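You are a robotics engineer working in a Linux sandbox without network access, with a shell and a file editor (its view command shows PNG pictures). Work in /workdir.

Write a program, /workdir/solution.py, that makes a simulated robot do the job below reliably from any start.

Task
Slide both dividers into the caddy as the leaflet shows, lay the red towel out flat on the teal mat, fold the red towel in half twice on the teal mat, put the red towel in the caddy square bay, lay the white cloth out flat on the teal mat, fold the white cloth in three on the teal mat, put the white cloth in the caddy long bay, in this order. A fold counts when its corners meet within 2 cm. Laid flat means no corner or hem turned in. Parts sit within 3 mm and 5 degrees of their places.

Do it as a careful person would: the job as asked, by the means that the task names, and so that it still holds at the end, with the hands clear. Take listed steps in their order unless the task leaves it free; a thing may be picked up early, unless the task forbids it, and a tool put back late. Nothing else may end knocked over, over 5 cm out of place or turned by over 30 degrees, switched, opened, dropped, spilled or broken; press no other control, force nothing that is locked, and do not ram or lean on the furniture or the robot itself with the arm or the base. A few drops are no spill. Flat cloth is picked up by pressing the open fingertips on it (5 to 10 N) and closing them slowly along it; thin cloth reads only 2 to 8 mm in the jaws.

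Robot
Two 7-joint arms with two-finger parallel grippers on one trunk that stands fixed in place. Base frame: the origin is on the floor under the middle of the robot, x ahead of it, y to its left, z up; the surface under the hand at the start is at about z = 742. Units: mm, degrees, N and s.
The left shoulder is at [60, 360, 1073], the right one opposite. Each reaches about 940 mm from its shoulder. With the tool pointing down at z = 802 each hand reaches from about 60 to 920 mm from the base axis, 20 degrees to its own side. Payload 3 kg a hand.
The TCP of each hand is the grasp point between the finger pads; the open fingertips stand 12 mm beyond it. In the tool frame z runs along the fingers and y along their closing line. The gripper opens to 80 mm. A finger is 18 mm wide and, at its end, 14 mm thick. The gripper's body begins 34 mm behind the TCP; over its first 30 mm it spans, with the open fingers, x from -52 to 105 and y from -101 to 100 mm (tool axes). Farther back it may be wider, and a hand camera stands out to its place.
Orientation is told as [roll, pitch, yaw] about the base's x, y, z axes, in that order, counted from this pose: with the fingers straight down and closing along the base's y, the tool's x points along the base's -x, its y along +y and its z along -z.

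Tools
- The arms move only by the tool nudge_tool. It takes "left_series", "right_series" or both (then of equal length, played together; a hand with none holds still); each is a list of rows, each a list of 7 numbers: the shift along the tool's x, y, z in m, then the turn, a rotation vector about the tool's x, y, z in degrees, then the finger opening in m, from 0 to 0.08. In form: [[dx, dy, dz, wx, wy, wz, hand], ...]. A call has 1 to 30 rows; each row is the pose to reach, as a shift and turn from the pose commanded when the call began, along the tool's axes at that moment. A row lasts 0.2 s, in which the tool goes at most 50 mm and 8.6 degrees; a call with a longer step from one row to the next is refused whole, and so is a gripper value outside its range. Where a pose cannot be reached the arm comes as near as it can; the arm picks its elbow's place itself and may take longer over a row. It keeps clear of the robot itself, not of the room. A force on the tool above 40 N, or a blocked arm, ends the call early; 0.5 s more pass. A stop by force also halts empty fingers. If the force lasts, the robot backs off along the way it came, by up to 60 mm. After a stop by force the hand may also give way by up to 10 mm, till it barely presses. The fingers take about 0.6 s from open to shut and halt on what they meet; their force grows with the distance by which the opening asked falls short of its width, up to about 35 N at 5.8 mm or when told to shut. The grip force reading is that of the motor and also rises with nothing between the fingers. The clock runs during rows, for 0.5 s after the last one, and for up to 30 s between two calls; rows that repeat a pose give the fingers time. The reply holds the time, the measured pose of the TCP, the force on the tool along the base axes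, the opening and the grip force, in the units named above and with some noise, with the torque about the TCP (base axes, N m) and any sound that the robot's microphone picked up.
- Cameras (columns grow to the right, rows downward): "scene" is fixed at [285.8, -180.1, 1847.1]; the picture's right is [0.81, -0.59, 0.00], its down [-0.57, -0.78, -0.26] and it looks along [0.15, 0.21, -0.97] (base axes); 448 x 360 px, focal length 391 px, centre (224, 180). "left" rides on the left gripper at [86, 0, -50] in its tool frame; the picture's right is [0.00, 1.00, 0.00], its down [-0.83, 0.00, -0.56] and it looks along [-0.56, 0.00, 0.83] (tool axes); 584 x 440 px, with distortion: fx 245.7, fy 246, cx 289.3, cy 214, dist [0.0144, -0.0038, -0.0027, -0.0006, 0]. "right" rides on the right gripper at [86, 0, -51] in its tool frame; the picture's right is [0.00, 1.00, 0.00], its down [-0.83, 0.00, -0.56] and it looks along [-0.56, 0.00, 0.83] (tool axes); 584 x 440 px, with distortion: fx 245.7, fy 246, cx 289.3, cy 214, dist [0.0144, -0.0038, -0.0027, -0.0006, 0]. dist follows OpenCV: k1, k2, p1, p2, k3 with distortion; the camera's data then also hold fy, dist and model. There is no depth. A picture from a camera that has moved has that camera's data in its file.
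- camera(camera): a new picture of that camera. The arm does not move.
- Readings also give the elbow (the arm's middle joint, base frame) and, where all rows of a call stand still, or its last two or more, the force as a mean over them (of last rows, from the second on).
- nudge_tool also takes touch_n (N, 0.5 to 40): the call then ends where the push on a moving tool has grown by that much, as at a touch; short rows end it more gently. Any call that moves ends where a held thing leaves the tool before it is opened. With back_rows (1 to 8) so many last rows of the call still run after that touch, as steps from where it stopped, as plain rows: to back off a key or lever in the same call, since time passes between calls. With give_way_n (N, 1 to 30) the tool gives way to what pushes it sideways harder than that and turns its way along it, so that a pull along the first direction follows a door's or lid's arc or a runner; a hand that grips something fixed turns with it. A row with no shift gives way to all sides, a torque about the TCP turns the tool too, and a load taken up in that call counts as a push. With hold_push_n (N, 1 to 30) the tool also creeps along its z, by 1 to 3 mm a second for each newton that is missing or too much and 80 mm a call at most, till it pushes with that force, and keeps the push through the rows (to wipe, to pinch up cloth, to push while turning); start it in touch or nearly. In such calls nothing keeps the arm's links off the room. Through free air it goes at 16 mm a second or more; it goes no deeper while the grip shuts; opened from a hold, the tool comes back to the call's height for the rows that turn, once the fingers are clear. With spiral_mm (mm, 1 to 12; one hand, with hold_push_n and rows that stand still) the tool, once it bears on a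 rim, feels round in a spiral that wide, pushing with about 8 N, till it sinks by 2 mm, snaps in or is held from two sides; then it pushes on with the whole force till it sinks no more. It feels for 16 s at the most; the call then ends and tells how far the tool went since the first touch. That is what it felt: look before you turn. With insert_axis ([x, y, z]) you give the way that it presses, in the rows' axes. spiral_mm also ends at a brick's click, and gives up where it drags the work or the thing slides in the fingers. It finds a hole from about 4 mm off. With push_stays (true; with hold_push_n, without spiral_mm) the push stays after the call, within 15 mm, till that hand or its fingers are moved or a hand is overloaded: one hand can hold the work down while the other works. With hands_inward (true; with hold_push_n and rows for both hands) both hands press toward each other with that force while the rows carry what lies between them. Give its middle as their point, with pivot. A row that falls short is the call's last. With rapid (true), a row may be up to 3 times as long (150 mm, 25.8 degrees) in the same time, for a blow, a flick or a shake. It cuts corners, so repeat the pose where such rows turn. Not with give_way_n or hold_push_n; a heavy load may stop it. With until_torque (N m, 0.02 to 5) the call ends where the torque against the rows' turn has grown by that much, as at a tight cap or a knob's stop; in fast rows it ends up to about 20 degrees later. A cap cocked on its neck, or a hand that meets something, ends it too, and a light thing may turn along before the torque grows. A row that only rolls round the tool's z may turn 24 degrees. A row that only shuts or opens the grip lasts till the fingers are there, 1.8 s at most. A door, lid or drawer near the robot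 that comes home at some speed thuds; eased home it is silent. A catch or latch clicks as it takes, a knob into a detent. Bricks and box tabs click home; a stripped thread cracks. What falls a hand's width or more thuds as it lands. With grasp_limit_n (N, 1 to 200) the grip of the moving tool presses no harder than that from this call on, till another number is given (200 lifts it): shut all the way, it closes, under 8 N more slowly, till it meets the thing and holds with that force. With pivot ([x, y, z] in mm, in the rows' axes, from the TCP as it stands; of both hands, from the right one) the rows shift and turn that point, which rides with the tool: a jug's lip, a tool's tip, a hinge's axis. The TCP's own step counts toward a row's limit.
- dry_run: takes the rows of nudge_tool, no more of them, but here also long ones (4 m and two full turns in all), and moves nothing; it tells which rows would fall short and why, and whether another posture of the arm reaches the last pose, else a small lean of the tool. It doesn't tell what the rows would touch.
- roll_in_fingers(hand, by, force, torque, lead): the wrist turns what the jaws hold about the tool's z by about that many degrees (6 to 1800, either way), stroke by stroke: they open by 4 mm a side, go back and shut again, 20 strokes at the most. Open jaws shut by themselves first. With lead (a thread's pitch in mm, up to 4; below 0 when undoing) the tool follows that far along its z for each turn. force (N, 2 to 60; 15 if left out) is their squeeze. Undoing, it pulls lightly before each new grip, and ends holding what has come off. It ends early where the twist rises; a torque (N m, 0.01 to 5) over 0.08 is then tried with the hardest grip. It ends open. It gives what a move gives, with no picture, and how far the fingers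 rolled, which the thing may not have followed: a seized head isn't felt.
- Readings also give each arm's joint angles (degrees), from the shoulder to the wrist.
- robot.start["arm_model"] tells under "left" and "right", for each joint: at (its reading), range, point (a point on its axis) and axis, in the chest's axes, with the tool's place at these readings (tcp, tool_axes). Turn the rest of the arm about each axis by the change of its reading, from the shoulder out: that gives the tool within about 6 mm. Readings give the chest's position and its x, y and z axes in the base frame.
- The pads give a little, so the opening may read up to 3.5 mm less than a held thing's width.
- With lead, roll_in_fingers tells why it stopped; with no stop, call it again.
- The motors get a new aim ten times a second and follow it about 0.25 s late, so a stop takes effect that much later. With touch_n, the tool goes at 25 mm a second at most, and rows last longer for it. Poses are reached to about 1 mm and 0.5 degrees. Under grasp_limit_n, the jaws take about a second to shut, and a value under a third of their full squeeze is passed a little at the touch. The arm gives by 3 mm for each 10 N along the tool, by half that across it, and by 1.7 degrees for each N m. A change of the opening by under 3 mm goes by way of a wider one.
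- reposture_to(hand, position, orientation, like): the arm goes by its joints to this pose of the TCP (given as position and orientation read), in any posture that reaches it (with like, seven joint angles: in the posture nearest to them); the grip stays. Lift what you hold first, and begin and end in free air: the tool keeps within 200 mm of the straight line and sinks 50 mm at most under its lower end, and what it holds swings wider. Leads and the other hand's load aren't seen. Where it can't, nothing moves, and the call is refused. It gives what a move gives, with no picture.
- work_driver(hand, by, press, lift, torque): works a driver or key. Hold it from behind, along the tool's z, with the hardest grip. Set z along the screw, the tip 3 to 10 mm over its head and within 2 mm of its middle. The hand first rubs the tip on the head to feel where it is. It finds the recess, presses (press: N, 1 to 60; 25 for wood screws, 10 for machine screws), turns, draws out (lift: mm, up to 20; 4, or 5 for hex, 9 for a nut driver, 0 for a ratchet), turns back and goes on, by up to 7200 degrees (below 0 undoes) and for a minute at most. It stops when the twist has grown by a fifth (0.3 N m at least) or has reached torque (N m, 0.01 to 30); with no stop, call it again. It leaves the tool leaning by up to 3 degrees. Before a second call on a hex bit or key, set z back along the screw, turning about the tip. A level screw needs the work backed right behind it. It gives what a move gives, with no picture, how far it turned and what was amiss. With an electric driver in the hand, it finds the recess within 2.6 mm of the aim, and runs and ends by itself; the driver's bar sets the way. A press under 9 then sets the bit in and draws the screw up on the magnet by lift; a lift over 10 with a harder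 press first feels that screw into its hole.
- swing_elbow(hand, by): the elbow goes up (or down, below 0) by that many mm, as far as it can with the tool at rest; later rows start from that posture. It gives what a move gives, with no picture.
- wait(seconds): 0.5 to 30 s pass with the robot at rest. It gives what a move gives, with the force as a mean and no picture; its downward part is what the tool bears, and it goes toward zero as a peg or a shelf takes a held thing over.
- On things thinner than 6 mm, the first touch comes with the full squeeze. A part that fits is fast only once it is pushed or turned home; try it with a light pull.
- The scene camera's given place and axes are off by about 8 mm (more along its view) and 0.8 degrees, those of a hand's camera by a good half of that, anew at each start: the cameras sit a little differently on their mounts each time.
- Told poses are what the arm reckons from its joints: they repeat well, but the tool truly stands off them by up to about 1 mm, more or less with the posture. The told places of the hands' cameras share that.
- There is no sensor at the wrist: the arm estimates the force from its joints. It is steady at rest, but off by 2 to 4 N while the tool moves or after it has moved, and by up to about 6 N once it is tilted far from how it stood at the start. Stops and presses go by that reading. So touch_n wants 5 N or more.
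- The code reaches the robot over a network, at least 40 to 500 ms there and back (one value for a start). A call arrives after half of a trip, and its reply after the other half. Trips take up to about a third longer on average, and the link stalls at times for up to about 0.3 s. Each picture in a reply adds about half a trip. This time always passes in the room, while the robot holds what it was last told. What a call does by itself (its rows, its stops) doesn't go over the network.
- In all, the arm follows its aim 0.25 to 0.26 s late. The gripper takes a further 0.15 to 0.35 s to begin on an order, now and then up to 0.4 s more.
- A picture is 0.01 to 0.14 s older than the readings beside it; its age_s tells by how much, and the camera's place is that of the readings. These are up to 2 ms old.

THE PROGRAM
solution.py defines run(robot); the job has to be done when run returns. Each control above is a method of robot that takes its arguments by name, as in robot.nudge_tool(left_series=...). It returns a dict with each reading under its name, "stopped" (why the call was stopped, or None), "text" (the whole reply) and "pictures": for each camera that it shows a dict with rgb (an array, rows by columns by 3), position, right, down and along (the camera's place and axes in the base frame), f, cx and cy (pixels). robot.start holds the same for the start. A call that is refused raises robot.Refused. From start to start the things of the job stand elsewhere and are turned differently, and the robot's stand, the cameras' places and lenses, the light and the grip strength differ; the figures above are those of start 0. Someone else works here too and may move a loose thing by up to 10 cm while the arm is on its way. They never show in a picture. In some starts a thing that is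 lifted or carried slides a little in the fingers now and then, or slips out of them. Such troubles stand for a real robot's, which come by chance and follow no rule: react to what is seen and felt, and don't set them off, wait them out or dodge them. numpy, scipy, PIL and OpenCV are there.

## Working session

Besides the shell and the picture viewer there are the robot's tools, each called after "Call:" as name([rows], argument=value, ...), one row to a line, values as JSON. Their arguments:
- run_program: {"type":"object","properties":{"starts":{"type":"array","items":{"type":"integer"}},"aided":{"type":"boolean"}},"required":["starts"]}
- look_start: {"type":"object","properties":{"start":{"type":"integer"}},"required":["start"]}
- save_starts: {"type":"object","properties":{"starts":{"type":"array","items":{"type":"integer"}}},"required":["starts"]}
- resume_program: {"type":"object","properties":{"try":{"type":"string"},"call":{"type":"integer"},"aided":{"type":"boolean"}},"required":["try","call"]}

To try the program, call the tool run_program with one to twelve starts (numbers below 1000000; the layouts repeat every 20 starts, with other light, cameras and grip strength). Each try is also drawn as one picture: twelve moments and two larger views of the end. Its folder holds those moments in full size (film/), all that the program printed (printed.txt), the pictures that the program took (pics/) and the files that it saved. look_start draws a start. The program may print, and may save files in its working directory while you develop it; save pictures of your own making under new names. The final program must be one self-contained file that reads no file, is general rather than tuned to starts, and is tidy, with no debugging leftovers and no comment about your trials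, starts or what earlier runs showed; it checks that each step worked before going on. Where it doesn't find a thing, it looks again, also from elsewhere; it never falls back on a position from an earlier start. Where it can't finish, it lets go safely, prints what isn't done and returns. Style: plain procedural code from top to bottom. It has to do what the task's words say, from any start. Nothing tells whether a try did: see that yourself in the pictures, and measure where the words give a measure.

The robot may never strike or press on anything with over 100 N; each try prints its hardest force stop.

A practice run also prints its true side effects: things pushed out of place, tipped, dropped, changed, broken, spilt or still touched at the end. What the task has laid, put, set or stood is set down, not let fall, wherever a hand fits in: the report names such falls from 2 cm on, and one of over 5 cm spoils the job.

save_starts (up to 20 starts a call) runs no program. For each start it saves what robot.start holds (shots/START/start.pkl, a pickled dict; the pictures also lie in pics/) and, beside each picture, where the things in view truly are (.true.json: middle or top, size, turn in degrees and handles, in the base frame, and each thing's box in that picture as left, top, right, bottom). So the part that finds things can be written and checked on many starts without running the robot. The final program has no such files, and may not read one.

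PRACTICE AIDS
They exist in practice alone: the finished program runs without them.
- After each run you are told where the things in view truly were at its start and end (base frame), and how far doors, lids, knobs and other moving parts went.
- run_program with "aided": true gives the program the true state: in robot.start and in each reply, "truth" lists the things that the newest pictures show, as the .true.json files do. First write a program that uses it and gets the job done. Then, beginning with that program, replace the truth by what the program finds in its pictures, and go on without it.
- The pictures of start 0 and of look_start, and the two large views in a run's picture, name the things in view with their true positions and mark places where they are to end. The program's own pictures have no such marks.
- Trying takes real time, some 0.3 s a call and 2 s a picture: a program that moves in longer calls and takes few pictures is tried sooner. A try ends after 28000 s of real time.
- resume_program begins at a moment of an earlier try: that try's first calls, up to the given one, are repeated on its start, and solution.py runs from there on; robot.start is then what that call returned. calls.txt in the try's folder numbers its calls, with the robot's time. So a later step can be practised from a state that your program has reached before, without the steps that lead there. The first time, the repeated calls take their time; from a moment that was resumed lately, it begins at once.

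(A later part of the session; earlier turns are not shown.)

View /workdir/v/a.png

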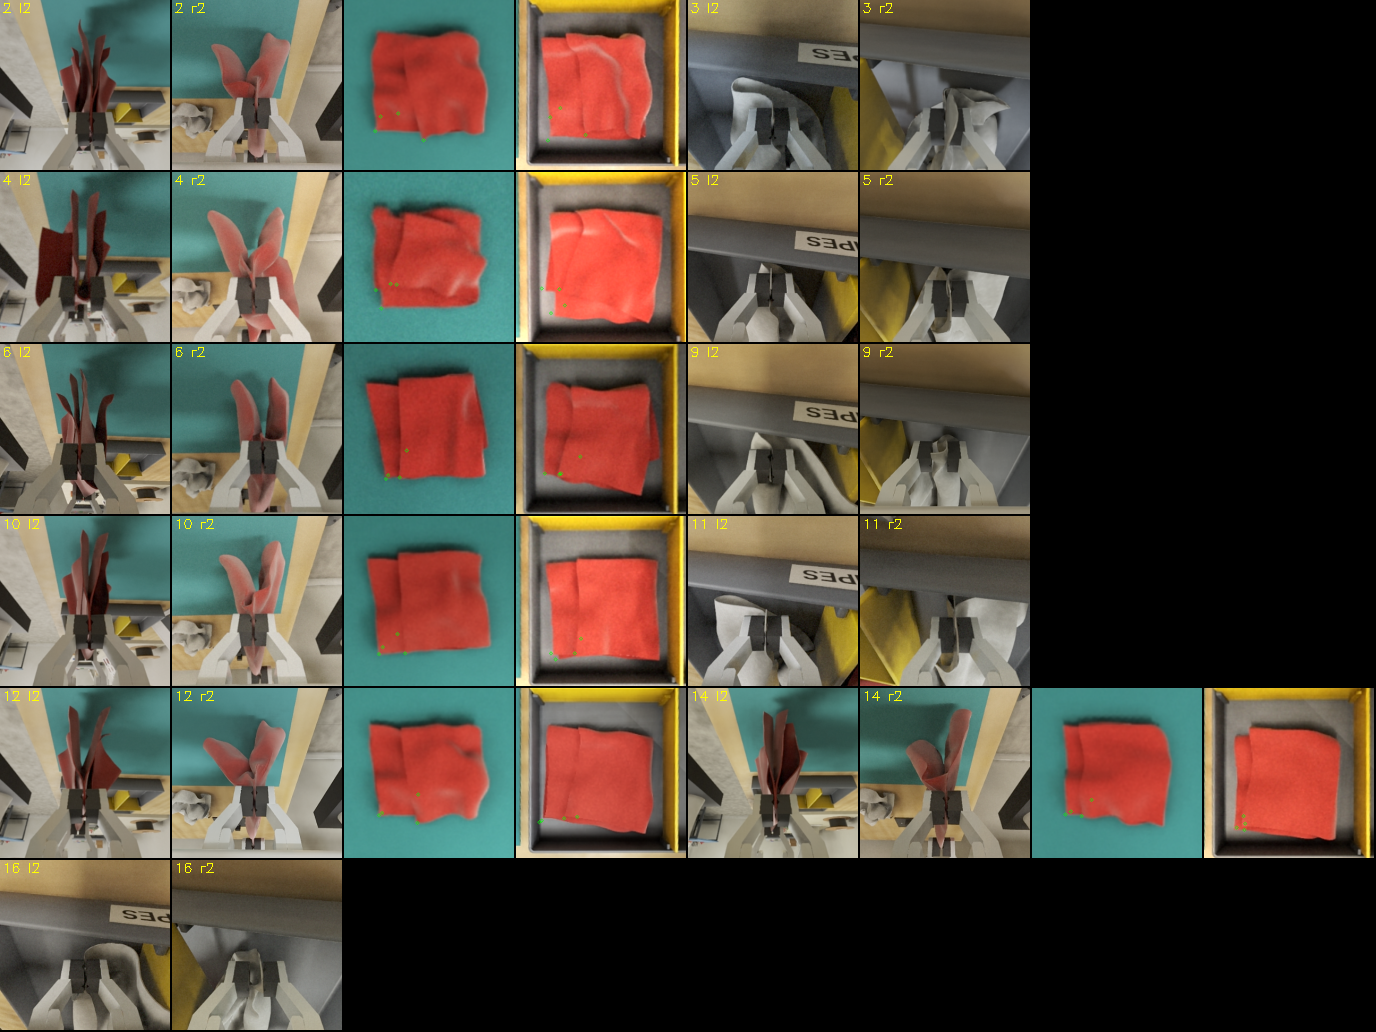

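```bash
cd /workdir/dev; ls; wc -l p*.py dbg.py; cat p00_head.py p10_motion.py
```

```text
brief.py
dbg.py
e1.py
e10.py
e11.py
e12.py
e13.py
e14.py
e15.py
e16.py
e16lib.py
e17.py
e17lib.py
e18.py
e19.py
e2.py
e20.py
e21.py
e22.py
e23.py
e24.py
e25.py
e26.py
e27.py
e28.py
e3.py
e4.py
e5.py
e6.py
e7.py
e8.py
e9.py
ed.py
lib0.py
mk.sh
mont.py
off.py
old_p60_a.txt
old_p60_b.txt
old_p60_c.txt
old_p60_d.txt
old_p60_e.txt
old_p60_f.txt
old_p60_g.txt
old_p60_h.txt
old_p60_i.txt
p00_head.py
p10_motion.py
p20_vision.py
p30_survey.py
p40_dividers.py
p50_cloth_seeing.py
p60_cloth.py
sheet.py
st16_4.py
st27_9.py
tp.py
tp2.py
undefined.py
   38 p00_head.py
  204 p10_motion.py
  157 p20_vision.py
  221 p30_survey.py
  299 p40_dividers.py
   99 p50_cloth_seeing.py
  563 p60_cloth.py
   76 dbg.py
 1657 total
"""Fit the dividers into the caddy, then flatten, fold and stow the towel and the cloth.

Lengths are in mm, angles in degrees, and everything is in the robot's base frame.
"""
import itertools
import math
import re

import cv2
import numpy as np
from scipy import ndimage
from scipy.optimize import least_squares
from scipy.spatial.transform import Rotation

HANDS = ("left", "right")
SIDE = {"left": 1.0, "right": -1.0}
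SHOULDER = {"left": np.array([60.0, 360.0]), "right": np.array([60.0, -360.0])}
REACH = 795.0                      # level reach from a shoulder with the tool pointing down
TIP = 12.0                         # the fingertips stand this far beyond the TCP
CAMERA_AT = np.array([86.0, 0.0, -50.0])
UP = np.array([0.0, 0.0, 1.0])

SURFACE = 742.0                    # about the height of the work surface, until it is measured
MAT_SIZE = (340.0, 320.0)
MAT_THICKNESS = 2.0
MAT_TINT = np.array([0.477, 1.0, 0.951])
CADDY_SIZE, CADDY_HEIGHT, CADDY_WALL = 304.0, 40.0, 4.0
LONG_SLOT, SHORT_SLOT = -24.0, 45.0        # how far the slots lie from the caddy's middle, in its own axes
DIVIDER_LENGTH = {"long": 294.0, "short": 168.0}
DIVIDER_HEIGHT, DIVIDER_THICKNESS = 50.0, 4.0
CLOTH_SIDE = 260.0
CLOTH_NAME = {"red": "red towel", "white": "white cloth"}

STATE = {}


class Trouble(Exception):
    """A step did not come out as it should."""


# ---------------------------------------------------------------- moving the hands

def turned(yaw=0.0, pitch=0.0, roll=0.0):
    """Tool axes for these angles, counted from the pose with the fingers straight down."""
    return Rotation.from_euler("xyz", [roll, pitch, yaw], degrees=True).as_matrix() @ np.diag([-1.0, 1.0, -1.0])


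def unit(vector):
    return np.asarray(vector, float) / max(np.linalg.norm(vector), 1e-9)


def heading(vector):
    return math.degrees(math.atan2(vector[1], vector[0]))


def towards(angle):
    return np.array([math.cos(math.radians(angle)), math.sin(math.radians(angle))])


def across(vector):
    """The level vector turned a quarter turn to the left."""
    return np.array([-vector[1], vector[0]])


def wrapped(angle, middle=0.0, period=360.0):
    return (angle - middle + period / 2) % period - period / 2 + middle


def at(xy, z):
    return np.array([xy[0], xy[1], z], float)


def other(hand):
    return "right" if hand == "left" else "left"


def stretch_to(hand, point):
    return np.linalg.norm(np.asarray(point)[:2] - SHOULDER[hand])


def nearer_hand(point):
    return min(HANDS, key=lambda hand: stretch_to(hand, point))


def position(hand):
    return np.array(STATE["reading"][hand + "_position"], float)


def axes(hand):
    roll, pitch, yaw = STATE["reading"][hand + "_orientation"]
    return turned(yaw, pitch, roll)


def force(hand):
    return np.array(STATE["reading"][hand + "_wrist_force"], float)


def opening(hand):
    return STATE["reading"][hand + "_grip_width"]


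def holding(hand):
    return STATE["grip"][hand] == 0 and opening(hand) > 0.8


def play(paths, **options):
    """Run each hand through its list of (position, axes, opening); returns why it stopped, or None."""
    count = max(len(path) for path in paths.values())
    for first in range(0, count, 30):
        series = {}
        for hand, path in paths.items():
            origin, frame = position(hand), axes(hand)
            part = (list(path) + [path[-1]] * (count - len(path)))[first:first + 30]
            series[hand + "_series"] = [
                [float(v) for v in (*(frame.T @ (place - origin) / 1000),
                                    *Rotation.from_matrix(frame.T @ pose).as_rotvec(degrees=True),
                                    min(grip, 80.0) / 1000)]
                for place, pose, grip in part]
            STATE["grip"][hand] = part[-1][2]
        try:
            STATE["reading"] = STATE["robot"].nudge_tool(**series, **options)
        except STATE["robot"].Refused as refusal:
            return f"a hand fell short of its path ({refusal})"
        watch_arm()  #D
        if STATE["reading"]["stopped"]:
            return STATE["reading"]["stopped"]
    return None


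def yaw_and_lean(hand, pose):
    """Split tool axes into a turn about the vertical, within the wrist's range, and the lean that remains."""
    x, y, z, w = Rotation.from_matrix(pose @ turned().T).as_quat()
    yaw = wrapped(2 * math.degrees(math.atan2(z, w)), -70 * SIDE[hand])
    return yaw, Rotation.from_matrix(turned(yaw).T @ pose).as_rotvec(degrees=True)


def route(goals, step, rest):
    """Paths that take the hands through their waypoints together, with a soft start and end.

    goals maps a hand to a waypoint (position, axes, opening) or to a list of them; None keeps a value.
    """
    tracks = {}
    for hand, points in goals.items():
        place, pose, grip = position(hand), axes(hand), STATE["grip"][hand]
        track = [np.hstack([place, *yaw_and_lean(hand, pose), grip])]
        for point in points if isinstance(points, list) else [points]:
            point = tuple(point) + (None,) * (3 - len(point))
            place, pose, grip = (old if new is None else new for old, new in zip((place, pose, grip), point))
            track.append(np.hstack([place, *yaw_and_lean(hand, pose), grip]))
        tracks[hand] = np.array(track)
    legs = np.max([np.maximum(np.linalg.norm(np.diff(t[:, :3], axis=0), axis=1) / step,
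                              np.hypot(np.diff(t[:, 3]), np.linalg.norm(np.diff(t[:, 4:7], axis=0), axis=1)) / 7.2)
                   for t in tracks.values()], axis=0) + 1e-3
    marks = np.concatenate([[0.0], np.cumsum(legs)])
    strides = np.ones(math.ceil(marks[-1]) + 1)
    strides[[0, -1]] = 0.5
    moments = np.concatenate([np.cumsum(strides) / strides.sum() * marks[-1], [marks[-1]] * rest])
    paths = {}
    for hand, track in tracks.items():
        rows = np.column_stack([np.interp(moments, marks, track[:, k]) for k in range(7)])
        grips = track[np.clip(np.searchsorted(marks, moments), 1, len(marks) - 1), 7]
        paths[hand] = [(row[:3], turned(row[3]) @ Rotation.from_rotvec(row[4:], degrees=True).as_matrix(), grip)
                       for row, grip in zip(rows, grips)]
    return paths


def move(goals, step=42.0, rest=0, **options):
    """Take the hands through their waypoints, going on where cloth that brushes off an open hand ends a call."""
    paths = route(goals, step, rest)
    for _ in range(4):
        why = play(paths, **options)
        if why: log("STOP", why[:120])  #D
        if not why or "left the tool" not in why:
            break
        reached = int(np.argmin(sum(np.linalg.norm([row[0] - position(hand) for row in path], axis=1) for hand, path in paths.items())))
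        paths = {hand: path[reached:] for hand, path in paths.items()}
    return why


def elbow_offset(hand):
    """How far the elbow has swung outward from the upright plane through the shoulder and the wrist."""
    wrist = position(hand) - 200 * axes(hand)[:, 2]
    return SIDE[hand] * (np.array(STATE["reading"][hand + "_elbow"])[:2] - SHOULDER[hand]) @ across(unit(wrist[:2] - SHOULDER[hand]))


def raise_elbow(hand):
    """Bring back an elbow that has swung aside, where it might meet the wall or the other arm."""
    if abs(elbow_offset(hand)) > (70 if hand == "left" else 110):
        was = elbow_offset(hand)  #D
        STATE["reading"] = STATE["robot"].swing_elbow(hand=hand, by=200)
        log("elbow!", hand, was, elbow_offset(hand), [int(a) for a in STATE["reading"][hand + "_joint angles"]])  #D


def go(goals, **options):
    """Move through free air, and make sure that the hands got there."""
    for _ in range(2):
        why = move(goals, **options)
        if why:
            raise Trouble(why)
        for hand in goals:
            raise_elbow(hand)
        goals = {hand: points[-1] if isinstance(points, list) else points for hand, points in goals.items()}
        if all(np.linalg.norm(position(hand) - point[0]) < 8 for hand, point in goals.items()):
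            return
    show("NOT THERE"); log(goals, STATE["reading"]["text"][:400])  #D
    raise Trouble("a hand did not get to its place")


def swing(hand, place, pose):
    """Take an empty hand a long way by its joints, ending with the elbow upright over the arm's own line."""
    stretch, turn = stretch_to(hand, place), -SIDE[hand] * heading(place[:2] - SHOULDER[hand])
    like = [turn, np.interp(stretch, (350, 800), (-28, 55)), 0, np.interp(stretch, (350, 800), (155, 50)), 0, 65,
            turn + SIDE[hand] * yaw_and_lean(hand, pose)[0]]
    try:
        STATE["reading"] = STATE["robot"].reposture_to(
            hand=hand, position=place.tolist(), like=[float(angle) for angle in like],
            orientation=Rotation.from_matrix(pose @ turned().T).as_euler("xyz", degrees=True).tolist())
        log("swung", hand, [int(a) for a in STATE["reading"][hand + "_joint angles"]], STATE["reading"]["stopped"] or "")  #D
    except STATE["robot"].Refused as refusal:
        log("REFUSED", hand, place, str(refusal)[:200])  #D
        pass


def settle(hand, place, pose):
    """Bring a hand to a pose as exactly as the arm allows."""
    for _ in range(4):
        why = move({hand: (place, pose)}, step=15.0, rest=1)
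        if why:
            raise Trouble(why)
        if np.linalg.norm(position(hand) - place) < 0.35 and Rotation.from_matrix(axes(hand).T @ pose).magnitude() < 0.003:
            return


def set_grip(grips, rows=1):
    """Open or shut the fingers with the hands at rest."""
    return play({hand: [(position(hand), axes(hand), grip)] * rows for hand, grip in grips.items()})


def camera_pose(spot, yaw=0.0, pitch=20.0, roll=0.0):
    """The waypoint that brings a hand's camera to the spot."""
    pose = turned(yaw, pitch, roll)
    return np.asarray(spot, float) - pose @ CAMERA_AT, pose
```

```bash
cd /workdir/dev; cat p60_cloth.py
```

```text
# ---------------------------------------------------------------- handling cloth
# A grip is a dict of the tool's axes and of where the TCP stands with the fingers open (start) and shut (end).
TUNE = dict(push=9, rounds=7, bite=(34, 28, 36, 30), hover=(2, 3.0, 4.0, 6.0), extra=0, most=7.0, roll=(2.4, 2.9, 2.0, 3.0), prefer=0, drop=40,
            hshare=0.45, hturn=-4, zover=-8, stowh=24, zshare=0.345, shots=0, good=0.92, wide=60.0, wide2=60.0, margin=10, leans=(-18, -6), rims=(1.0, 3.0), fall=1)
SLANT = 45.0                       # the doubled towel lies at this angle, so that the hands can stand side by side for both folds


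def over_mat(xy, height):
    """The place for the TCP that has the fingertips this high over the mat's level."""
    return at(xy, STATE["mat"]["z"] + TIP + height)


def from_mat(xy):
    """How far ahead of the mat's middle and how far left of it a point is."""
    return (xy - on_mat(0, 0)) @ np.column_stack([towards(mat_heading()), across(towards(mat_heading()))])


def work_place():
    """The middle of a cloth that is laid out: a little to the left, which keeps the right hand off the caddy."""
    return on_mat(-18, 16)


def easy_yaw(hand, closing):
    """The yaw, easiest on the wrist, that has the fingers close along this direction."""
    return wrapped(heading(closing) + 90, -45 * SIDE[hand], 180)


def upright(hand, yaw, gap=CLOTH_SIDE):
    """Tool axes for work on the mat: the camera lifted a little, or the right hand leaning away where the left one is close."""
    leans = (-5, 0, 0, 8) if hand == "left" else (-16, -13, -13, 7)
    return turned(yaw, np.interp(gap, (96, 106, 135, 200), leans))


def leaning(pose, way, angle):
    """The tool axes with the hand leant over towards this direction."""
    return Rotation.from_rotvec(angle * at(across(way), 0), degrees=True).as_matrix() @ pose


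def on_cloth(border, points):
    return all(cv2.pointPolygonTest(border.astype(np.float32), tuple(point), False) > 0 for point in points)


def surface_grip(border, tip, closing, wide=44.0):
    """A pinch of the top layer, as near to a tip of the outline as both open fingertips stand on the cloth; or None."""
    feet = np.array([a * (wide / 2 + 13) * closing + b * 10 * across(closing) for a in (-1, 1) for b in (-1, 1)])
    shifts = np.array(list(itertools.product(np.arange(-66, 67, 3.0), repeat=2)))
    for shift in shifts[np.argsort(np.linalg.norm(shifts, axis=1))]:
        if on_cloth(border, tip + shift + feet):
            return {"start": tip + shift, "end": tip + shift, "wide": wide, "bite": 32.0}
    return None


def edge_grip(border, point, inward, yaw, layers=1, breadth=8.0):
    """A pinch of all layers at the edge near a point: one fingertip holds the cloth down, the other sweeps the edge up to it."""
    bite, lead = TUNE["bite"][layers - 1], 13.0
    offsets = (border - point) @ np.column_stack([inward, across(inward)])
    lanes = [offsets[(np.abs(offsets[:, 1] - lane) < 1.5) & (np.abs(offsets[:, 0]) < 40), 0] for lane in (-breadth, 0, breadth)]
    if not all(len(lane) for lane in lanes):
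        return None
    edge = [lane.min() for lane in lanes]
    pad = point + (np.median(edge) + bite) * inward
    wide = min(bite + lead + np.median(edge) - min(edge), 78.0)
    if not on_cloth(border, [pad + a * inward + b * across(inward) for a in (0, 12) for b in (-breadth, breadth)]):
        return None
    start = pad - wide / 2 * inward
    return {"start": start, "end": pad + 2 * inward, "wide": wide, "bite": bite, "pad": pad,
            "pose": leaning(turned(yaw), inward, -TUNE["roll"][layers - 1])}


def scoop_grip(edge, inward, pose, bite, hover, lead=12.0):
    """A pinch of all layers: one fingertip hovers just over the cloth while the other scrapes along the mat and sweeps the edge up to it."""
    rows = []
    for share in np.linspace(0, 1, int((lead + bite + TUNE["extra"]) / 3.5) + 1):
        outer, inner = share * (lead + bite) - lead, bite + TUNE["extra"] * (1 - share)
        lean = min(math.degrees(math.asin(hover / (inner - outer + 14))), TUNE["most"])
        rows.append((edge + (inner + outer) / 2 * inward, leaning(pose, inward, -lean), inner - outer))
    return {"start": rows[0][0], "end": rows[-1][0], "wide": rows[0][2], "bite": bite, "pose": rows[0][1], "rows": rows, "pad": 0}


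def corner_grip(hand, border, tip, inward, turn):
    """An edge pinch as near to a corner as there is room for the fingertips and, if it can be, for the hand; or None."""
    sideways = -SIDE[hand] * across(towards(turn))
    grips = [grip for inset in range(16, 40, 2)
             if (grip := edge_grip(border, tip + inset * sideways, inward, turn - 90 * SIDE[hand]))]
    return max(grips, key=lambda grip: in_reach(hand, grip), default=None)


def edge_point(border, through, outward, breadth=4.0):
    """Where a line through a point leaves the outline, in this direction."""
    offsets = (border - through) @ np.column_stack([outward, across(outward)])
    lane = offsets[np.abs(offsets[:, 1]) < breadth, 0]
    if not len(lane):
        raise Trouble("the cloth has an odd shape")
    return through + lane.max() * outward


def hover_over(grips):
    """Bring the open hands over their grips from outside, leant away from a near shoulder so that no elbow swings aside."""
    hovers = {}
    for hand, grip in grips.items():
        between = grip["start"] - (grips[other(hand)]["start"] if len(grips) == 2 else position(other(hand))[:2])
        spot = grip["start"] + unit(between) * max(210 - np.linalg.norm(between), 0) / 2
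        lean = np.interp(stretch_to(hand, spot), (350, 450), (22, 0))
        hovers[hand] = [(over_mat(xy, height), leaning(grip["pose"], unit(spot - SHOULDER[hand]), share * lean), grip["wide"])
                        for xy, height, share in ((spot, 150, 1.0), (spot, 90, 0.9), (grip["start"], 36, 0.2))]
    lift_clear(grips)
    for hand, points in hovers.items():
        swing(hand, *points[0][:2])
    go({hand: points[:2] for hand, points in hovers.items()})
    go({hand: points[2] for hand, points in hovers.items()}, step=25.0, rest=1)


def press_through(rows, push):
    """Keep the fingertips pressed on the cloth through these rows of (point, axes, opening), going on after a stop."""
    for _ in range(5):
        why = play({hand: [(at(xy, position(hand)[2]), pose, grip) for xy, pose, grip in each[:1] * 5 + each]
                    for hand, each in rows.items()}, hold_push_n=push)
        if not why:
            return
        show("JOLT", list(rows))  #D
        row = re.search(r"row (\d+)", why)
        done = max(int(row.group(1)) - 7, 0) if row else 0
        rows = {hand: each[min(done, len(each) - 1):] for hand, each in rows.items()}
        push = max(push - 1.0, 6.0)


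def pinch(grips, tries=3):
    """Press the open fingertips on the cloth, close them slowly along it, and raise it a little; an empty hand tries again."""
    hover_over(grips)
    empty = grips
    for _ in range(tries):
        move({hand: (over_mat(grip["start"], 7), grip["pose"]) for hand, grip in empty.items()}, step=5.0, touch_n=12)
        shares = [*np.linspace(0, 1, int(max(grip["wide"] for grip in empty.values()) / 4) + 1), 1, 1]
        press_through({hand: grip["rows"] + grip["rows"][-1:] * 2 if "rows" in grip else [(grip["start"] + share * (grip["end"] - grip["start"]), grip["pose"], (1 - share) * grip["wide"])
                              for share in shares] for hand, grip in empty.items()}, TUNE["push"])
        set_grip({hand: 0.0 for hand in empty})
        show("pinched", list(empty))  #D
        if TUNE["shots"]: [shot(h, "t_%04d_%s0" % (STATE["reading"]["time"], h[0])) for h in empty]; tshow(STATE["cloth"], "hang")  #D
        move({hand: (position(hand) + 10 * UP, None, 0.0) for hand in empty}, step=4.0, rest=2)
        log("raised", *[opening(hand) for hand in empty], "edge" if all("pad" in g for g in grips.values()) else "face")  #D
        empty = {hand: grip for hand, grip in empty.items() if not holding(hand)}
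        if not empty:
            return
        move({hand: (over_mat(grip["start"], 24), None, grip["wide"]) for hand, grip in empty.items()}, step=10.0, rest=3)
    release(grips)
    raise Trouble("the fingers did not catch the cloth")


def carry(goals, step=24.0, rest=0):
    """Move with cloth in the fingers."""
    why = move(goals, step, rest)
    if not all(holding(hand) for hand in goals):
        raise Trouble("the cloth slipped out of the fingers")
    if why:
        raise Trouble(why)


def release(hands, wide=28.0):
    """Open the fingers and draw them back out of the cloth."""
    set_grip({hand: wide for hand in hands})
    move({hand: (position(hand) - 75 * axes(hand)[:, 2],) for hand in hands}, step=16.0)


def drop_edge(hands, way, wide=56.0):
    """Let a trailed edge fall forward: the leading finger opens away from it while the other stays."""
    play({hand: [(position(hand) + at(share * wide / 2 * way, 0), axes(hand), wide) for share in (0, 0.1, 0.3, 0.55, 0.8, 0.95)]
          for hand in hands})


def side_by_side(middle, gap, height, turn):
    """Waypoints for both hands, this far apart about a point, with their cameras outward."""
    return {hand: (over_mat(middle + SIDE[hand] * gap / 2 * across(towards(turn)), height), upright(hand, turn - 90 * SIDE[hand], gap))
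            for hand in HANDS}


def together(*steps):
    return {hand: [step[hand] for step in steps] for hand in HANDS}


def hands_gap():
    return np.linalg.norm(position("left") - position("right"))


def drag(hand, grip, end, height):
    """Pinch the cloth and trail it straight to a point."""
    park(other(hand))
    pinch({hand: grip})
    way = unit(end - grip["end"])
    carry({hand: [(over_mat(grip["end"] + 12 * way, height),), (over_mat(end - 12 * way, height),), (over_mat(end, 10),)]}, rest=1)
    release([hand], 44.0)


def pinch_pair(grips):
    """Make two edge pinches side by side; where they lie close, the left hand goes first and leans away."""
    between = grips["left"]["end"] - grips["right"]["end"]
    if np.linalg.norm(between) > 165:
        pinch(grips)
        return
    first = "left"
    park(other(first))
    pinch({first: grips[first]})
    pose = turned(yaw_and_lean(first, grips[first]["pose"])[0], -18)
    carry({first: (at(grips[first]["end"] + 2 * SIDE[first] * unit(between), STATE["mat"]["z"] + 12) - TIP * pose[:, 2], pose)}, step=8.0)
    pinch({other(first): grips[other(first)]})


def shake():
    """Shake out the hanging cloth."""
    play({hand: [(position(hand) + rise * UP, axes(hand), 0.0) for rise in (60, -10, 90, -10, 90, -10, 0, 0)] for hand in HANDS}, rapid=True)


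def lay_out(hem):
    """Lift the cloth by the two corners of a hem, draw the hem straight, and trail the cloth onto the mat."""
    turn, grips = hem["turn"], hem["grips"]
    (pinch_pair if hem["by edge"] else pinch)(grips)
    way = -towards(mat_heading()) * np.sign(hem["inward"] @ towards(turn))
    end = work_place() + (CLOTH_SIDE / 2 - grips["left"]["bite"] + 4) * way + 14 * towards(mat_heading())
    if not hem["by edge"]:
        end = end + 35 * across(towards(mat_heading()))
    start, gap = end - 228 * way, hands_gap()
    held = (position("left") + position("right"))[:2] / 2
    lifted, wider = held + 75 * hem["inward"], max(gap, 150.0)
    carry(together(side_by_side(held + 45 * hem["inward"], gap, 55, turn), side_by_side(lifted, gap, 130, turn)), step=30.0)
    for share in (0.3, 0.65, 1.0):
        carry(side_by_side(lifted + (start - lifted) * share, wider, 130 + 130 * share ** 0.5, turn + (mat_heading() - turn) * share), step=30.0)
        raise_elbow("left")
    move(side_by_side(start, CLOTH_SIDE - 18, 260, mat_heading()), step=4.0, touch_n=6)
    gap = hands_gap() - 7
    log("gap", gap)  #D
    carry(side_by_side(start, gap, 260, mat_heading()))
    shake()
    low = TUNE["drop"] if hem["by edge"] else 6
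    steps = [(-226, 232), (-25, max(low, 44)), (6, max(low, 24)), (2, low)]
    carry(together(*[side_by_side(end + ahead * way, gap, height, mat_heading()) for ahead, height in steps]), step=22.0, rest=1)
    if hem["by edge"]:
        drop_edge(HANDS, way)
    else:
        set_grip({hand: 10.0 for hand in HANDS}, 2)
        press_through({hand: [(position(hand)[:2] + 24 * share * way, axes(hand), 10 + 44 * share) for share in [*np.linspace(0, 1, 9), 1, 1]]
                       for hand in HANDS}, 5.0)
    release(HANDS, 56.0)
    return way


def draw_smooth(cloth, way):
    """Press on the two corners on this side and slide the cloth a little that way, which unrolls a hem tucked under at the other."""
    corners, (ahead, left) = square_corners(cloth), cloth_axes(cloth)
    grips = {hand: dict(face_grip(corners[np.sign(way @ ahead), SIDE[hand]] - 36 * way - 30 * SIDE[hand] * left,
                                  upright(hand, heading(ahead) - 90 * SIDE[hand])), wide=6.0) for hand in HANDS}
    hover_over(grips)
    move({hand: (over_mat(grip["start"], 7), grip["pose"]) for hand, grip in grips.items()}, step=5.0, touch_n=12)
    press_through({hand: [(grip["start"] + share * (32 * way + 2 * SIDE[hand] * left), grip["pose"], 6.0) for share in np.linspace(0, 1, 9)]
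                   for hand, grip in grips.items()}, 6.0)
    lift_clear(HANDS)
    return cloth["middle"] + 28 * way


def in_reach(hand, grip):
    """Whether the hand can make this grip, with its body clear of the dividers and of what stands behind the mat."""
    dividers = [plate_point(plate, along, 0, DIVIDER_HEIGHT / 2) for plate in map(seated_plate, DIVIDER_LENGTH)
                for along in np.linspace(-plate["length"] / 2, plate["length"] / 2, 25)]
    x, y, z = ((dividers - over_mat(grip["start"], 0)) @ grip["pose"]).T
    touching = (z < -31) & (x > -54) & (x < 108) & (np.abs(y) < np.where(x < 36, 104, 45))
    ahead, left = from_mat(grip["start"])
    behind = max(from_mat((over_mat(grip["start"], 0) + grip["pose"] @ [x, y, 0])[:2])[0] for x in (-40, 40) for y in (-100, 100))
    return (stretch_to(hand, grip["start"]) < REACH - 10 and not touching.any() and ahead > -175
            and behind < (236 if left < 290 else 280))


def grips_for(border, ends, inward, turn):
    """Grips for the two corners of a hem: at the edge where both hands have room to stand upright, else on the cloth's face."""
    yaws = {hand: turn - 90 * SIDE[hand] for hand in HANDS}
    grips = {hand: corner_grip(hand, border, ends[hand]["tip"], inward, turn) for hand in HANDS}
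    if all(grips.values()) and np.linalg.norm(grips["left"]["end"] - grips["right"]["end"]) > 118:
        return grips, True
    grips = {hand: surface_grip(border, ends[hand]["tip"], inward) for hand in HANDS}
    gap = np.linalg.norm(grips["left"]["end"] - grips["right"]["end"]) if all(grips.values()) else 0.0
    if gap < 100:
        return None, False
    return {hand: dict(grips[hand], pose=upright(hand, yaws[hand], gap)) for hand in HANDS}, False


def best_hem(cloth, trailed):
    """The two corners most likely to be the ends of one hem that both hands can take, with a mark for how doubtful that is.
< truncated lines 287-300 >
...(turn) / 60 - inward @ trailed)
        if doubt > 16:
            continue
        ends = dict(zip(HANDS, sorted((first, second), key=lambda corner: -corner["tip"] @ across(towards(turn)))))
        grips, by_edge = grips_for(border, ends, inward, turn)
        if grips:
            doubt += sum(max(np.linalg.norm(grips[hand]["end"] - ends[hand]["tip"]) - 42, 0) for hand in HANDS) / 15
            doubt += 2.5 * (cloth["area"] > 0.7 * CLOTH_SIDE ** 2 and inward @ towards(mat_heading()) > 0)
            hems.append({"grips": grips, "by edge": by_edge, "ends": ends, "turn": turn, "inward": inward, "doubt": doubt})
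    return min(hems, key=lambda hem: hem["doubt"], default=None)


def haul(cloth, hem):
    """Slide the whole cloth, with this hem trailing, to where both hands reach its corners; returns its new middle."""
    shifts = [(length + 2 * abs(angle), length, towards(heading(hem["inward"]) + angle + TUNE["hturn"]))
              for length in range(0, 260, 10) for angle in range(-180, 180, 10)]
    for _, length, way in sorted(shifts, key=lambda shift: shift[0]):
        shift = (length + 40) * way
        places = from_mat(cloth["border"] + shift)
        if (places[:, 0].min() > -165 and places[:, 1].min() > -150 and places[:, 1].max() < 358
                and all(in_reach(hand, dict(grip, start=grip["start"] + length * way)) for hand, grip in hem["grips"].items())):
            spot = TUNE["hshare"] * hem["ends"]["left"]["tip"] + (1 - TUNE["hshare"]) * hem["ends"]["right"]["tip"] + 60 * hem["inward"]
            grip = surface_grip(cloth["border"], spot, hem["inward"])
            for hand in sorted(HANDS, key=lambda each: stretch_to(each, spot)):
                if grip and in_reach(hand, dict(grip, pose=turned(easy_yaw(hand, hem["inward"])))):
                    log("FETCH", grip["end"], shift, hand)  #D
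                    drag(hand, dict(grip, pose=turned(easy_yaw(hand, hem["inward"]))), grip["end"] + shift, 12)
                    return cloth["middle"] + shift
    return trail_corner(cloth)


def trail_corner(cloth):
    """Trail the cloth across the mat by its best corner on the far right."""
    corner = max(corners_of(cloth), key=lambda corner: corner["tip"] @ towards(mat_heading() - 50) - 15 * corner["flaw"])
    log("DRAW", corner["tip"], corner["flaw"])  #D
    closing = across(corner["inward"])
    grip = surface_grip(cloth["border"], corner["tip"], closing)
    hand = "left" if grip["end"][1] > 60 else "right"
    drag(hand, dict(grip, pose=upright(hand, easy_yaw(hand, closing))), on_mat(55, -115), 25)
    return on_mat(0, 0)


def cloth_axes(cloth, slant=0.0):
    """The directions of a squarely laid cloth's edges that point away from the robot and to its left."""
    ahead = towards(wrapped(cloth["angle"], mat_heading() + slant, 90))
    return ahead, across(ahead)


def square_corners(cloth, slant=0.0):
    """The corners of a squarely laid cloth, by (far or near, left or right) as 1 or -1."""
    ahead, left = cloth_axes(cloth, slant)
    return {(a, b): cloth["border"][np.argmax(cloth["border"] @ (a * ahead + b * left))] for a in (1, -1) for b in (1, -1)}


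def lies_flat(cloth, slack):
    corners = square_corners(cloth)
    sides = [np.linalg.norm(corners[a, b] - corners[b, -a]) for a, b in corners]
    log("sides", np.array(sides), cloth["area"])  #D
    return min(sides) > CLOTH_SIDE - 30 and cloth["gap"] < 23 and cloth["area"] > (TUNE["good"] - 0.02 * slack) * CLOTH_SIDE ** 2


def flatten(colour, near):
    trailed, laid, slack = np.array([TUNE["prefer"], 0.0]), False, 0
    for done in range(TUNE["rounds"]):
        cloth = see_cloth(colour, near)
        near = cloth["middle"]
        dcloth(colour, cloth)  #D
        if lies_flat(cloth, slack) and np.linalg.norm(near - work_place()) < 35:
            return cloth
        hem = best_hem(cloth, trailed)
        beyond = [hand for hand in HANDS if hem and not in_reach(hand, hem["grips"][hand])]
        try:
            if laid and cloth["area"] > 0.8 * CLOTH_SIDE ** 2 and cloth["gap"] < 35:
                log("SMOOTH")  #D
                laid, slack = False, slack + 1
                near = draw_smooth(cloth, -unit(trailed))
            elif not hem:
                near = trail_corner(cloth)
            elif beyond:
                trailed = 2 * hem["inward"]
                near = haul(cloth, hem)
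            else:
                log("LAY", hem["grips"]["left"]["end"], hem["grips"]["right"]["end"], hem["turn"], hem["doubt"], hem["by edge"])  #D
                trailed, laid = 1.5 * lay_out(hem), hem["by edge"]
                near = work_place()
        except Trouble as trouble:
            print(f"{CLOTH_NAME[colour]}: {trouble}")
            log("TROUBLE", trouble); show()  #D
            let_go()
    cloth = see_cloth(colour, near); dcloth(colour, cloth)  #D
    if cloth["area"] > 0.84 * CLOTH_SIDE ** 2: return cloth  #D
    raise Trouble(f"the {CLOTH_NAME[colour]} does not lie flat")


def crease_spot(cloth, side, way, share):
    """A point just inside the edge on this side, so far along it in this direction, and the end of that edge."""
    through = cloth["middle"] + (CLOTH_SIDE / 2 - 35) * side
    first, last = (edge_point(cloth["border"], through, each) for each in (-way, way))
    spot = edge_point(cloth["border"], first + share * (last - first), side) - 17 * side
    return spot, spot + (1 - share) * (last - first)


def face_grip(spot, pose, wide=44.0):
    return {"start": spot, "end": spot, "wide": wide, "pose": pose}


def as_held(middle, height, turn, stance):
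    """Waypoints that keep the hands as they stood to each other, about a new middle and turned to a new heading."""
    spin = Rotation.from_euler("z", turn, degrees=True).as_matrix()
    return {hand: (over_mat(middle, height) + spin @ offset, spin @ pose) for hand, (offset, pose) in stance.items()}


def hang_and_trail(grips, turn, new_turn, length):
    """Pinch a crease at both ends, lift it until the halves hang from it, and trail them onto the mat."""
    pinch(grips, 1)
    middle, spin = (position("left") + position("right")) / 2, Rotation.from_euler("z", -turn, degrees=True).as_matrix()
    stance = {hand: (spin @ at(position(hand) - middle, 0) + [0, SIDE[hand], 0], spin @ axes(hand)) for hand in HANDS}
    way, middle = towards(new_turn), middle[:2]
    end = work_place() + (length / 2 - 6) * way
    carry(together(as_held(middle, 80, turn, stance), as_held(middle - 30 * towards(turn), 140, turn, stance),
                   as_held(end - 150 * way, 140, new_turn, stance)), step=18.0, rest=1)
    if TUNE["shots"]: [shot(h, "t_%04d_%s2" % (STATE["reading"]["time"], h[0])) for h in HANDS]; tshow(STATE["cloth"], "hang")  #D
    carry(together(*[as_held(end - back * way, height, new_turn, stance) for back, height in ((145, 130), (20, 16), (0, 7))]), step=18.0, rest=1)
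    release(HANDS)
    return work_place()


def fold_in_half(cloth):
    """Double the cloth so that a narrow margin of the lower half still shows, and lay it slantwise."""
    ahead, left = cloth_axes(cloth)
    share = 0.5 - TUNE["margin"] / 2 / CLOTH_SIDE
    grips = {hand: face_grip(crease_spot(cloth, SIDE[hand] * left, ahead, share)[0], upright(hand, heading(ahead) - 90 * SIDE[hand]), TUNE["wide"])
             for hand in HANDS}
    return hang_and_trail(grips, heading(ahead), mat_heading() + SLANT - 90, CLOTH_SIDE / 2)


def fold_again(cloth):
    """Double the cloth again; the left fingertips lean so that they bear only on the lower layer's margin."""
    ahead, left = cloth_axes(cloth, SLANT)
    grips, wide = {}, TUNE["wide2"]
    for hand, lean, rim in zip(HANDS, TUNE["leans"], TUNE["rims"]):
        side = SIDE[hand] * left
        ends = [edge_point(cloth["border"], cloth["middle"] + (cloth["width"] / 2 - 30) * side, way) for way in (-ahead, ahead)]
        feet = [edge_point(cloth["border"], np.mean(ends, axis=0) + (wide / 2 + 5) * way, side, 2.0) for way in (-ahead, ahead)]
        pose = turned(heading(feet[1] - feet[0]) - 90 * SIDE[hand], lean)
        bearing = TIP * pose[:, 2] + 9 * pose[:, 0] + 3.5 * pose[:, 2]
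        grips[hand] = face_grip(np.mean(feet, axis=0) - rim * side - bearing[:2], pose, wide)
    log("GRIPS", grips["left"]["end"], grips["right"]["end"], np.linalg.norm(grips["left"]["end"] - grips["right"]["end"]))  #D
    return hang_and_trail(grips, heading(ahead), mat_heading(), CLOTH_SIDE / 2)


def end_spot(cloth, way, side, inset):
    """The point of the edge at this end of a folded cloth that lies so far in from this side."""
    row = edge_point(cloth["border"], cloth["middle"], way) - 22 * way
    return edge_point(cloth["border"], edge_point(cloth["border"], row, side) - inset * side, way)


def far_edge_grips(cloth, slant, layers, insets):
    """Scoops for both far corners of a folded cloth, so far in from its left and right sides."""
    ahead, left = cloth_axes(cloth, slant)
    spots = {hand: end_spot(cloth, ahead, SIDE[hand] * left, inset) for hand, inset in zip(HANDS, insets)}
    return {hand: scoop_grip(spots[hand], -ahead, turned(heading(ahead) - 90 * SIDE[hand]),
                             TUNE["bite"][layers - 1], TUNE["hover"][layers - 1]) for hand in HANDS}


def fold_in_three(cloth):
    """Pinch a crease a third of the way in from the far hem and draw it over to the near hem."""
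    ahead, left = cloth_axes(cloth)
    spots = {hand: crease_spot(cloth, SIDE[hand] * left, -ahead, TUNE["zshare"]) for hand in HANDS}
    pinch({hand: face_grip(spots[hand][0], upright(hand, heading(ahead) - 90 * SIDE[hand]), TUNE["wide"]) for hand in HANDS}, 1)
    carry({hand: [(over_mat(spots[hand][1] + (TUNE["wide"] / 2 - 2 - TUNE["zover"] + back) * ahead, height),)
                  for back, height in ((130, 30), (75, 42), (25, 24), (0, 8))] for hand in HANDS}, step=16.0, rest=1)
    release(HANDS)
    return cloth["middle"] - CLOTH_SIDE / 3 * ahead


def lift_folded(cloth, slant, layers, insets):
    """Take the folded cloth by both ends of its far crease and lift it clear; returns the hands' gap and how long it hangs."""
    ahead, _ = cloth_axes(cloth, slant)
    grips = far_edge_grips(cloth, slant, layers, insets)
    pinch_pair(grips)
    held, gap = (grips["left"]["end"] + grips["right"]["end"]) / 2, hands_gap()
    hanging = np.linalg.norm(edge_point(cloth["border"], held, -ahead) - held)
    carry(together(side_by_side(held - 0.25 * hanging * ahead, gap, 0.6 * hanging, heading(ahead)),
                   side_by_side(held - 0.6 * hanging * ahead, gap, hanging + CADDY_HEIGHT + 35, heading(ahead))), step=16.0)
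    [shot(h, "t_%04d_%s1" % (STATE["reading"]["time"], h[0])) for h in HANDS]; tshow("red towel" if layers == 4 else "white cloth", "hang")  #D
    return gap, hanging


def stow_square(cloth):
    """Take the folded towel by the middle of its last crease and trail it over the rim into the square bay."""
    ahead, _ = cloth_axes(cloth)
    turn = wrapped(STATE["caddy"]["angle"], 0, 90)
    way, bay, low = towards(turn), bay_middle("red"), TUNE["stowh"]
    grip = scoop_grip(edge_point(cloth["border"], cloth["middle"], ahead), -ahead, turned(heading(ahead) - 90), TUNE["bite"][3], TUNE["hover"][3])
    park("right")
    pinch({"left": grip})
    hanging = np.linalg.norm(edge_point(cloth["border"], grip["end"], -ahead) - grip["end"])
    end = (hanging - grip["bite"]) / 2 - 2
    carry({"left": [(over_mat(grip["end"] - 0.25 * hanging * ahead, 0.6 * hanging), turned(heading(ahead) - 90)),
                    (over_mat(grip["end"] - 0.6 * hanging * ahead, hanging + 75),),
                    (over_mat(bay - 112 * way, hanging + 75), turned(turn - 90))]}, step=16.0, rest=2)
    shot("left", "t_%04d_l1" % STATE["reading"]["time"]); tshow("red towel", "hang")  #D
    steps = [(-112, hanging + 30), (-72, hanging + 14), (-50, hanging - 8), (end - 8, low + 10), (end, low)]
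    carry({"left": [(over_mat(bay + along * way, height),) for along, height in steps]}, step=12.0, rest=1)
    if TUNE["fall"]:
        drop_edge(["left"], way, 36.0)
    else:
        set_grip({"left": 30.0}, 2)
    move({"left": (position("left") + 90 * UP,)}, step=16.0)


def leant_apart(middle, gap, height, turn, share):
    """Waypoints for the hands one behind the other, the left wrist leaning to the left and the right one to the right."""
    poses = {hand: leaning(turned(turn - 90 * SIDE[hand]), towards(turn), share * lean) for hand, lean in (("left", 14), ("right", -12))}
    return {hand: (at(middle + SIDE[hand] * gap / 2 * across(towards(turn)), STATE["mat"]["z"] + height) - TIP * pose[:, 2], pose)
            for hand, pose in poses.items()}


def stow_strip(cloth):
    """Take the folded cloth by both ends and set it into the long bay, with the right elbow out of the left arm's way."""
    gap, hanging = lift_folded(cloth, 0, 3, (18, 18))
    turn = wrapped(STATE["caddy"]["angle"], 0, 180) + 90
    left, bay, high, low = towards(turn), bay_middle("white"), hanging + CADDY_HEIGHT + 40, TUNE["stowh"]
    halfway = leant_apart(STATE["caddy"]["middle"] + 65 * left - 20 * towards(turn - 90), gap, high, turn - 55, 0.4)
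    carry(halfway, step=18.0)
    STATE["reading"] = STATE["robot"].swing_elbow(hand="right", by=-60)
    nearly = leant_apart(bay + 50 * left, gap, high, turn - 30, 0.6)
    first, last = -32, 18
    carry(together(nearly, leant_apart(bay, gap, high, turn - 10, 0.8), leant_apart(bay + first * left, gap, high, turn, 1.0)), step=18.0, rest=2)
    steps = [(0.0, hanging + 2, 1.0), (0.15, hanging - 3, 1.0), (0.65, hanging - 6, 0.9), (1.0, low, 0.8)]
    carry(together(*[leant_apart(bay + (first + share * (last - first)) * left, gap, max(height, low), turn, lean) for share, height, lean in steps]),
          step=8.0, rest=1)
    show("stow"); log("hanging", hanging); [shot(h, "t_%04d_%s2" % (STATE["reading"]["time"], h[0])) for h in HANDS]  #D
    set_grip({hand: 26.0 for hand in HANDS}, 2)
    move({hand: (position(hand) + 80 * UP,) for hand in HANDS}, step=16.0)
    move({"left": [nearly["left"], halfway["left"]]})


def bay_middle(colour):
    inner = CADDY_SIZE / 2 - CADDY_WALL
    if colour == "red":
        return in_caddy(STATE["caddy"], (SHORT_SLOT - 2 - inner) / 2, (LONG_SLOT + 2 + inner) / 2)
    return in_caddy(STATE["caddy"], 0, (LONG_SLOT - 2 - inner) / 2)


def do_red():
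    STATE["cloth"] = "red towel"  #D
    cloth = flatten("red", np.array([450.0, 310.0]))
    cloth = see_cloth("red", fold_in_half(cloth))
    dcloth("red", cloth, "F1")  #D
    TUNE["shots"] = 1  #D
    cloth = see_cloth("red", fold_again(cloth))
    dcloth("red", cloth, "F2")  #D
    stow_square(cloth)


def do_white():
    STATE["cloth"] = "white cloth"  #D
    cloth = flatten("white", np.array([620.0, 300.0]))
    cloth = see_cloth("white", fold_in_three(cloth))
    dcloth("white", cloth, "F1")  #D
    TUNE["shots"] = 1  #D
    stow_strip(cloth)
```

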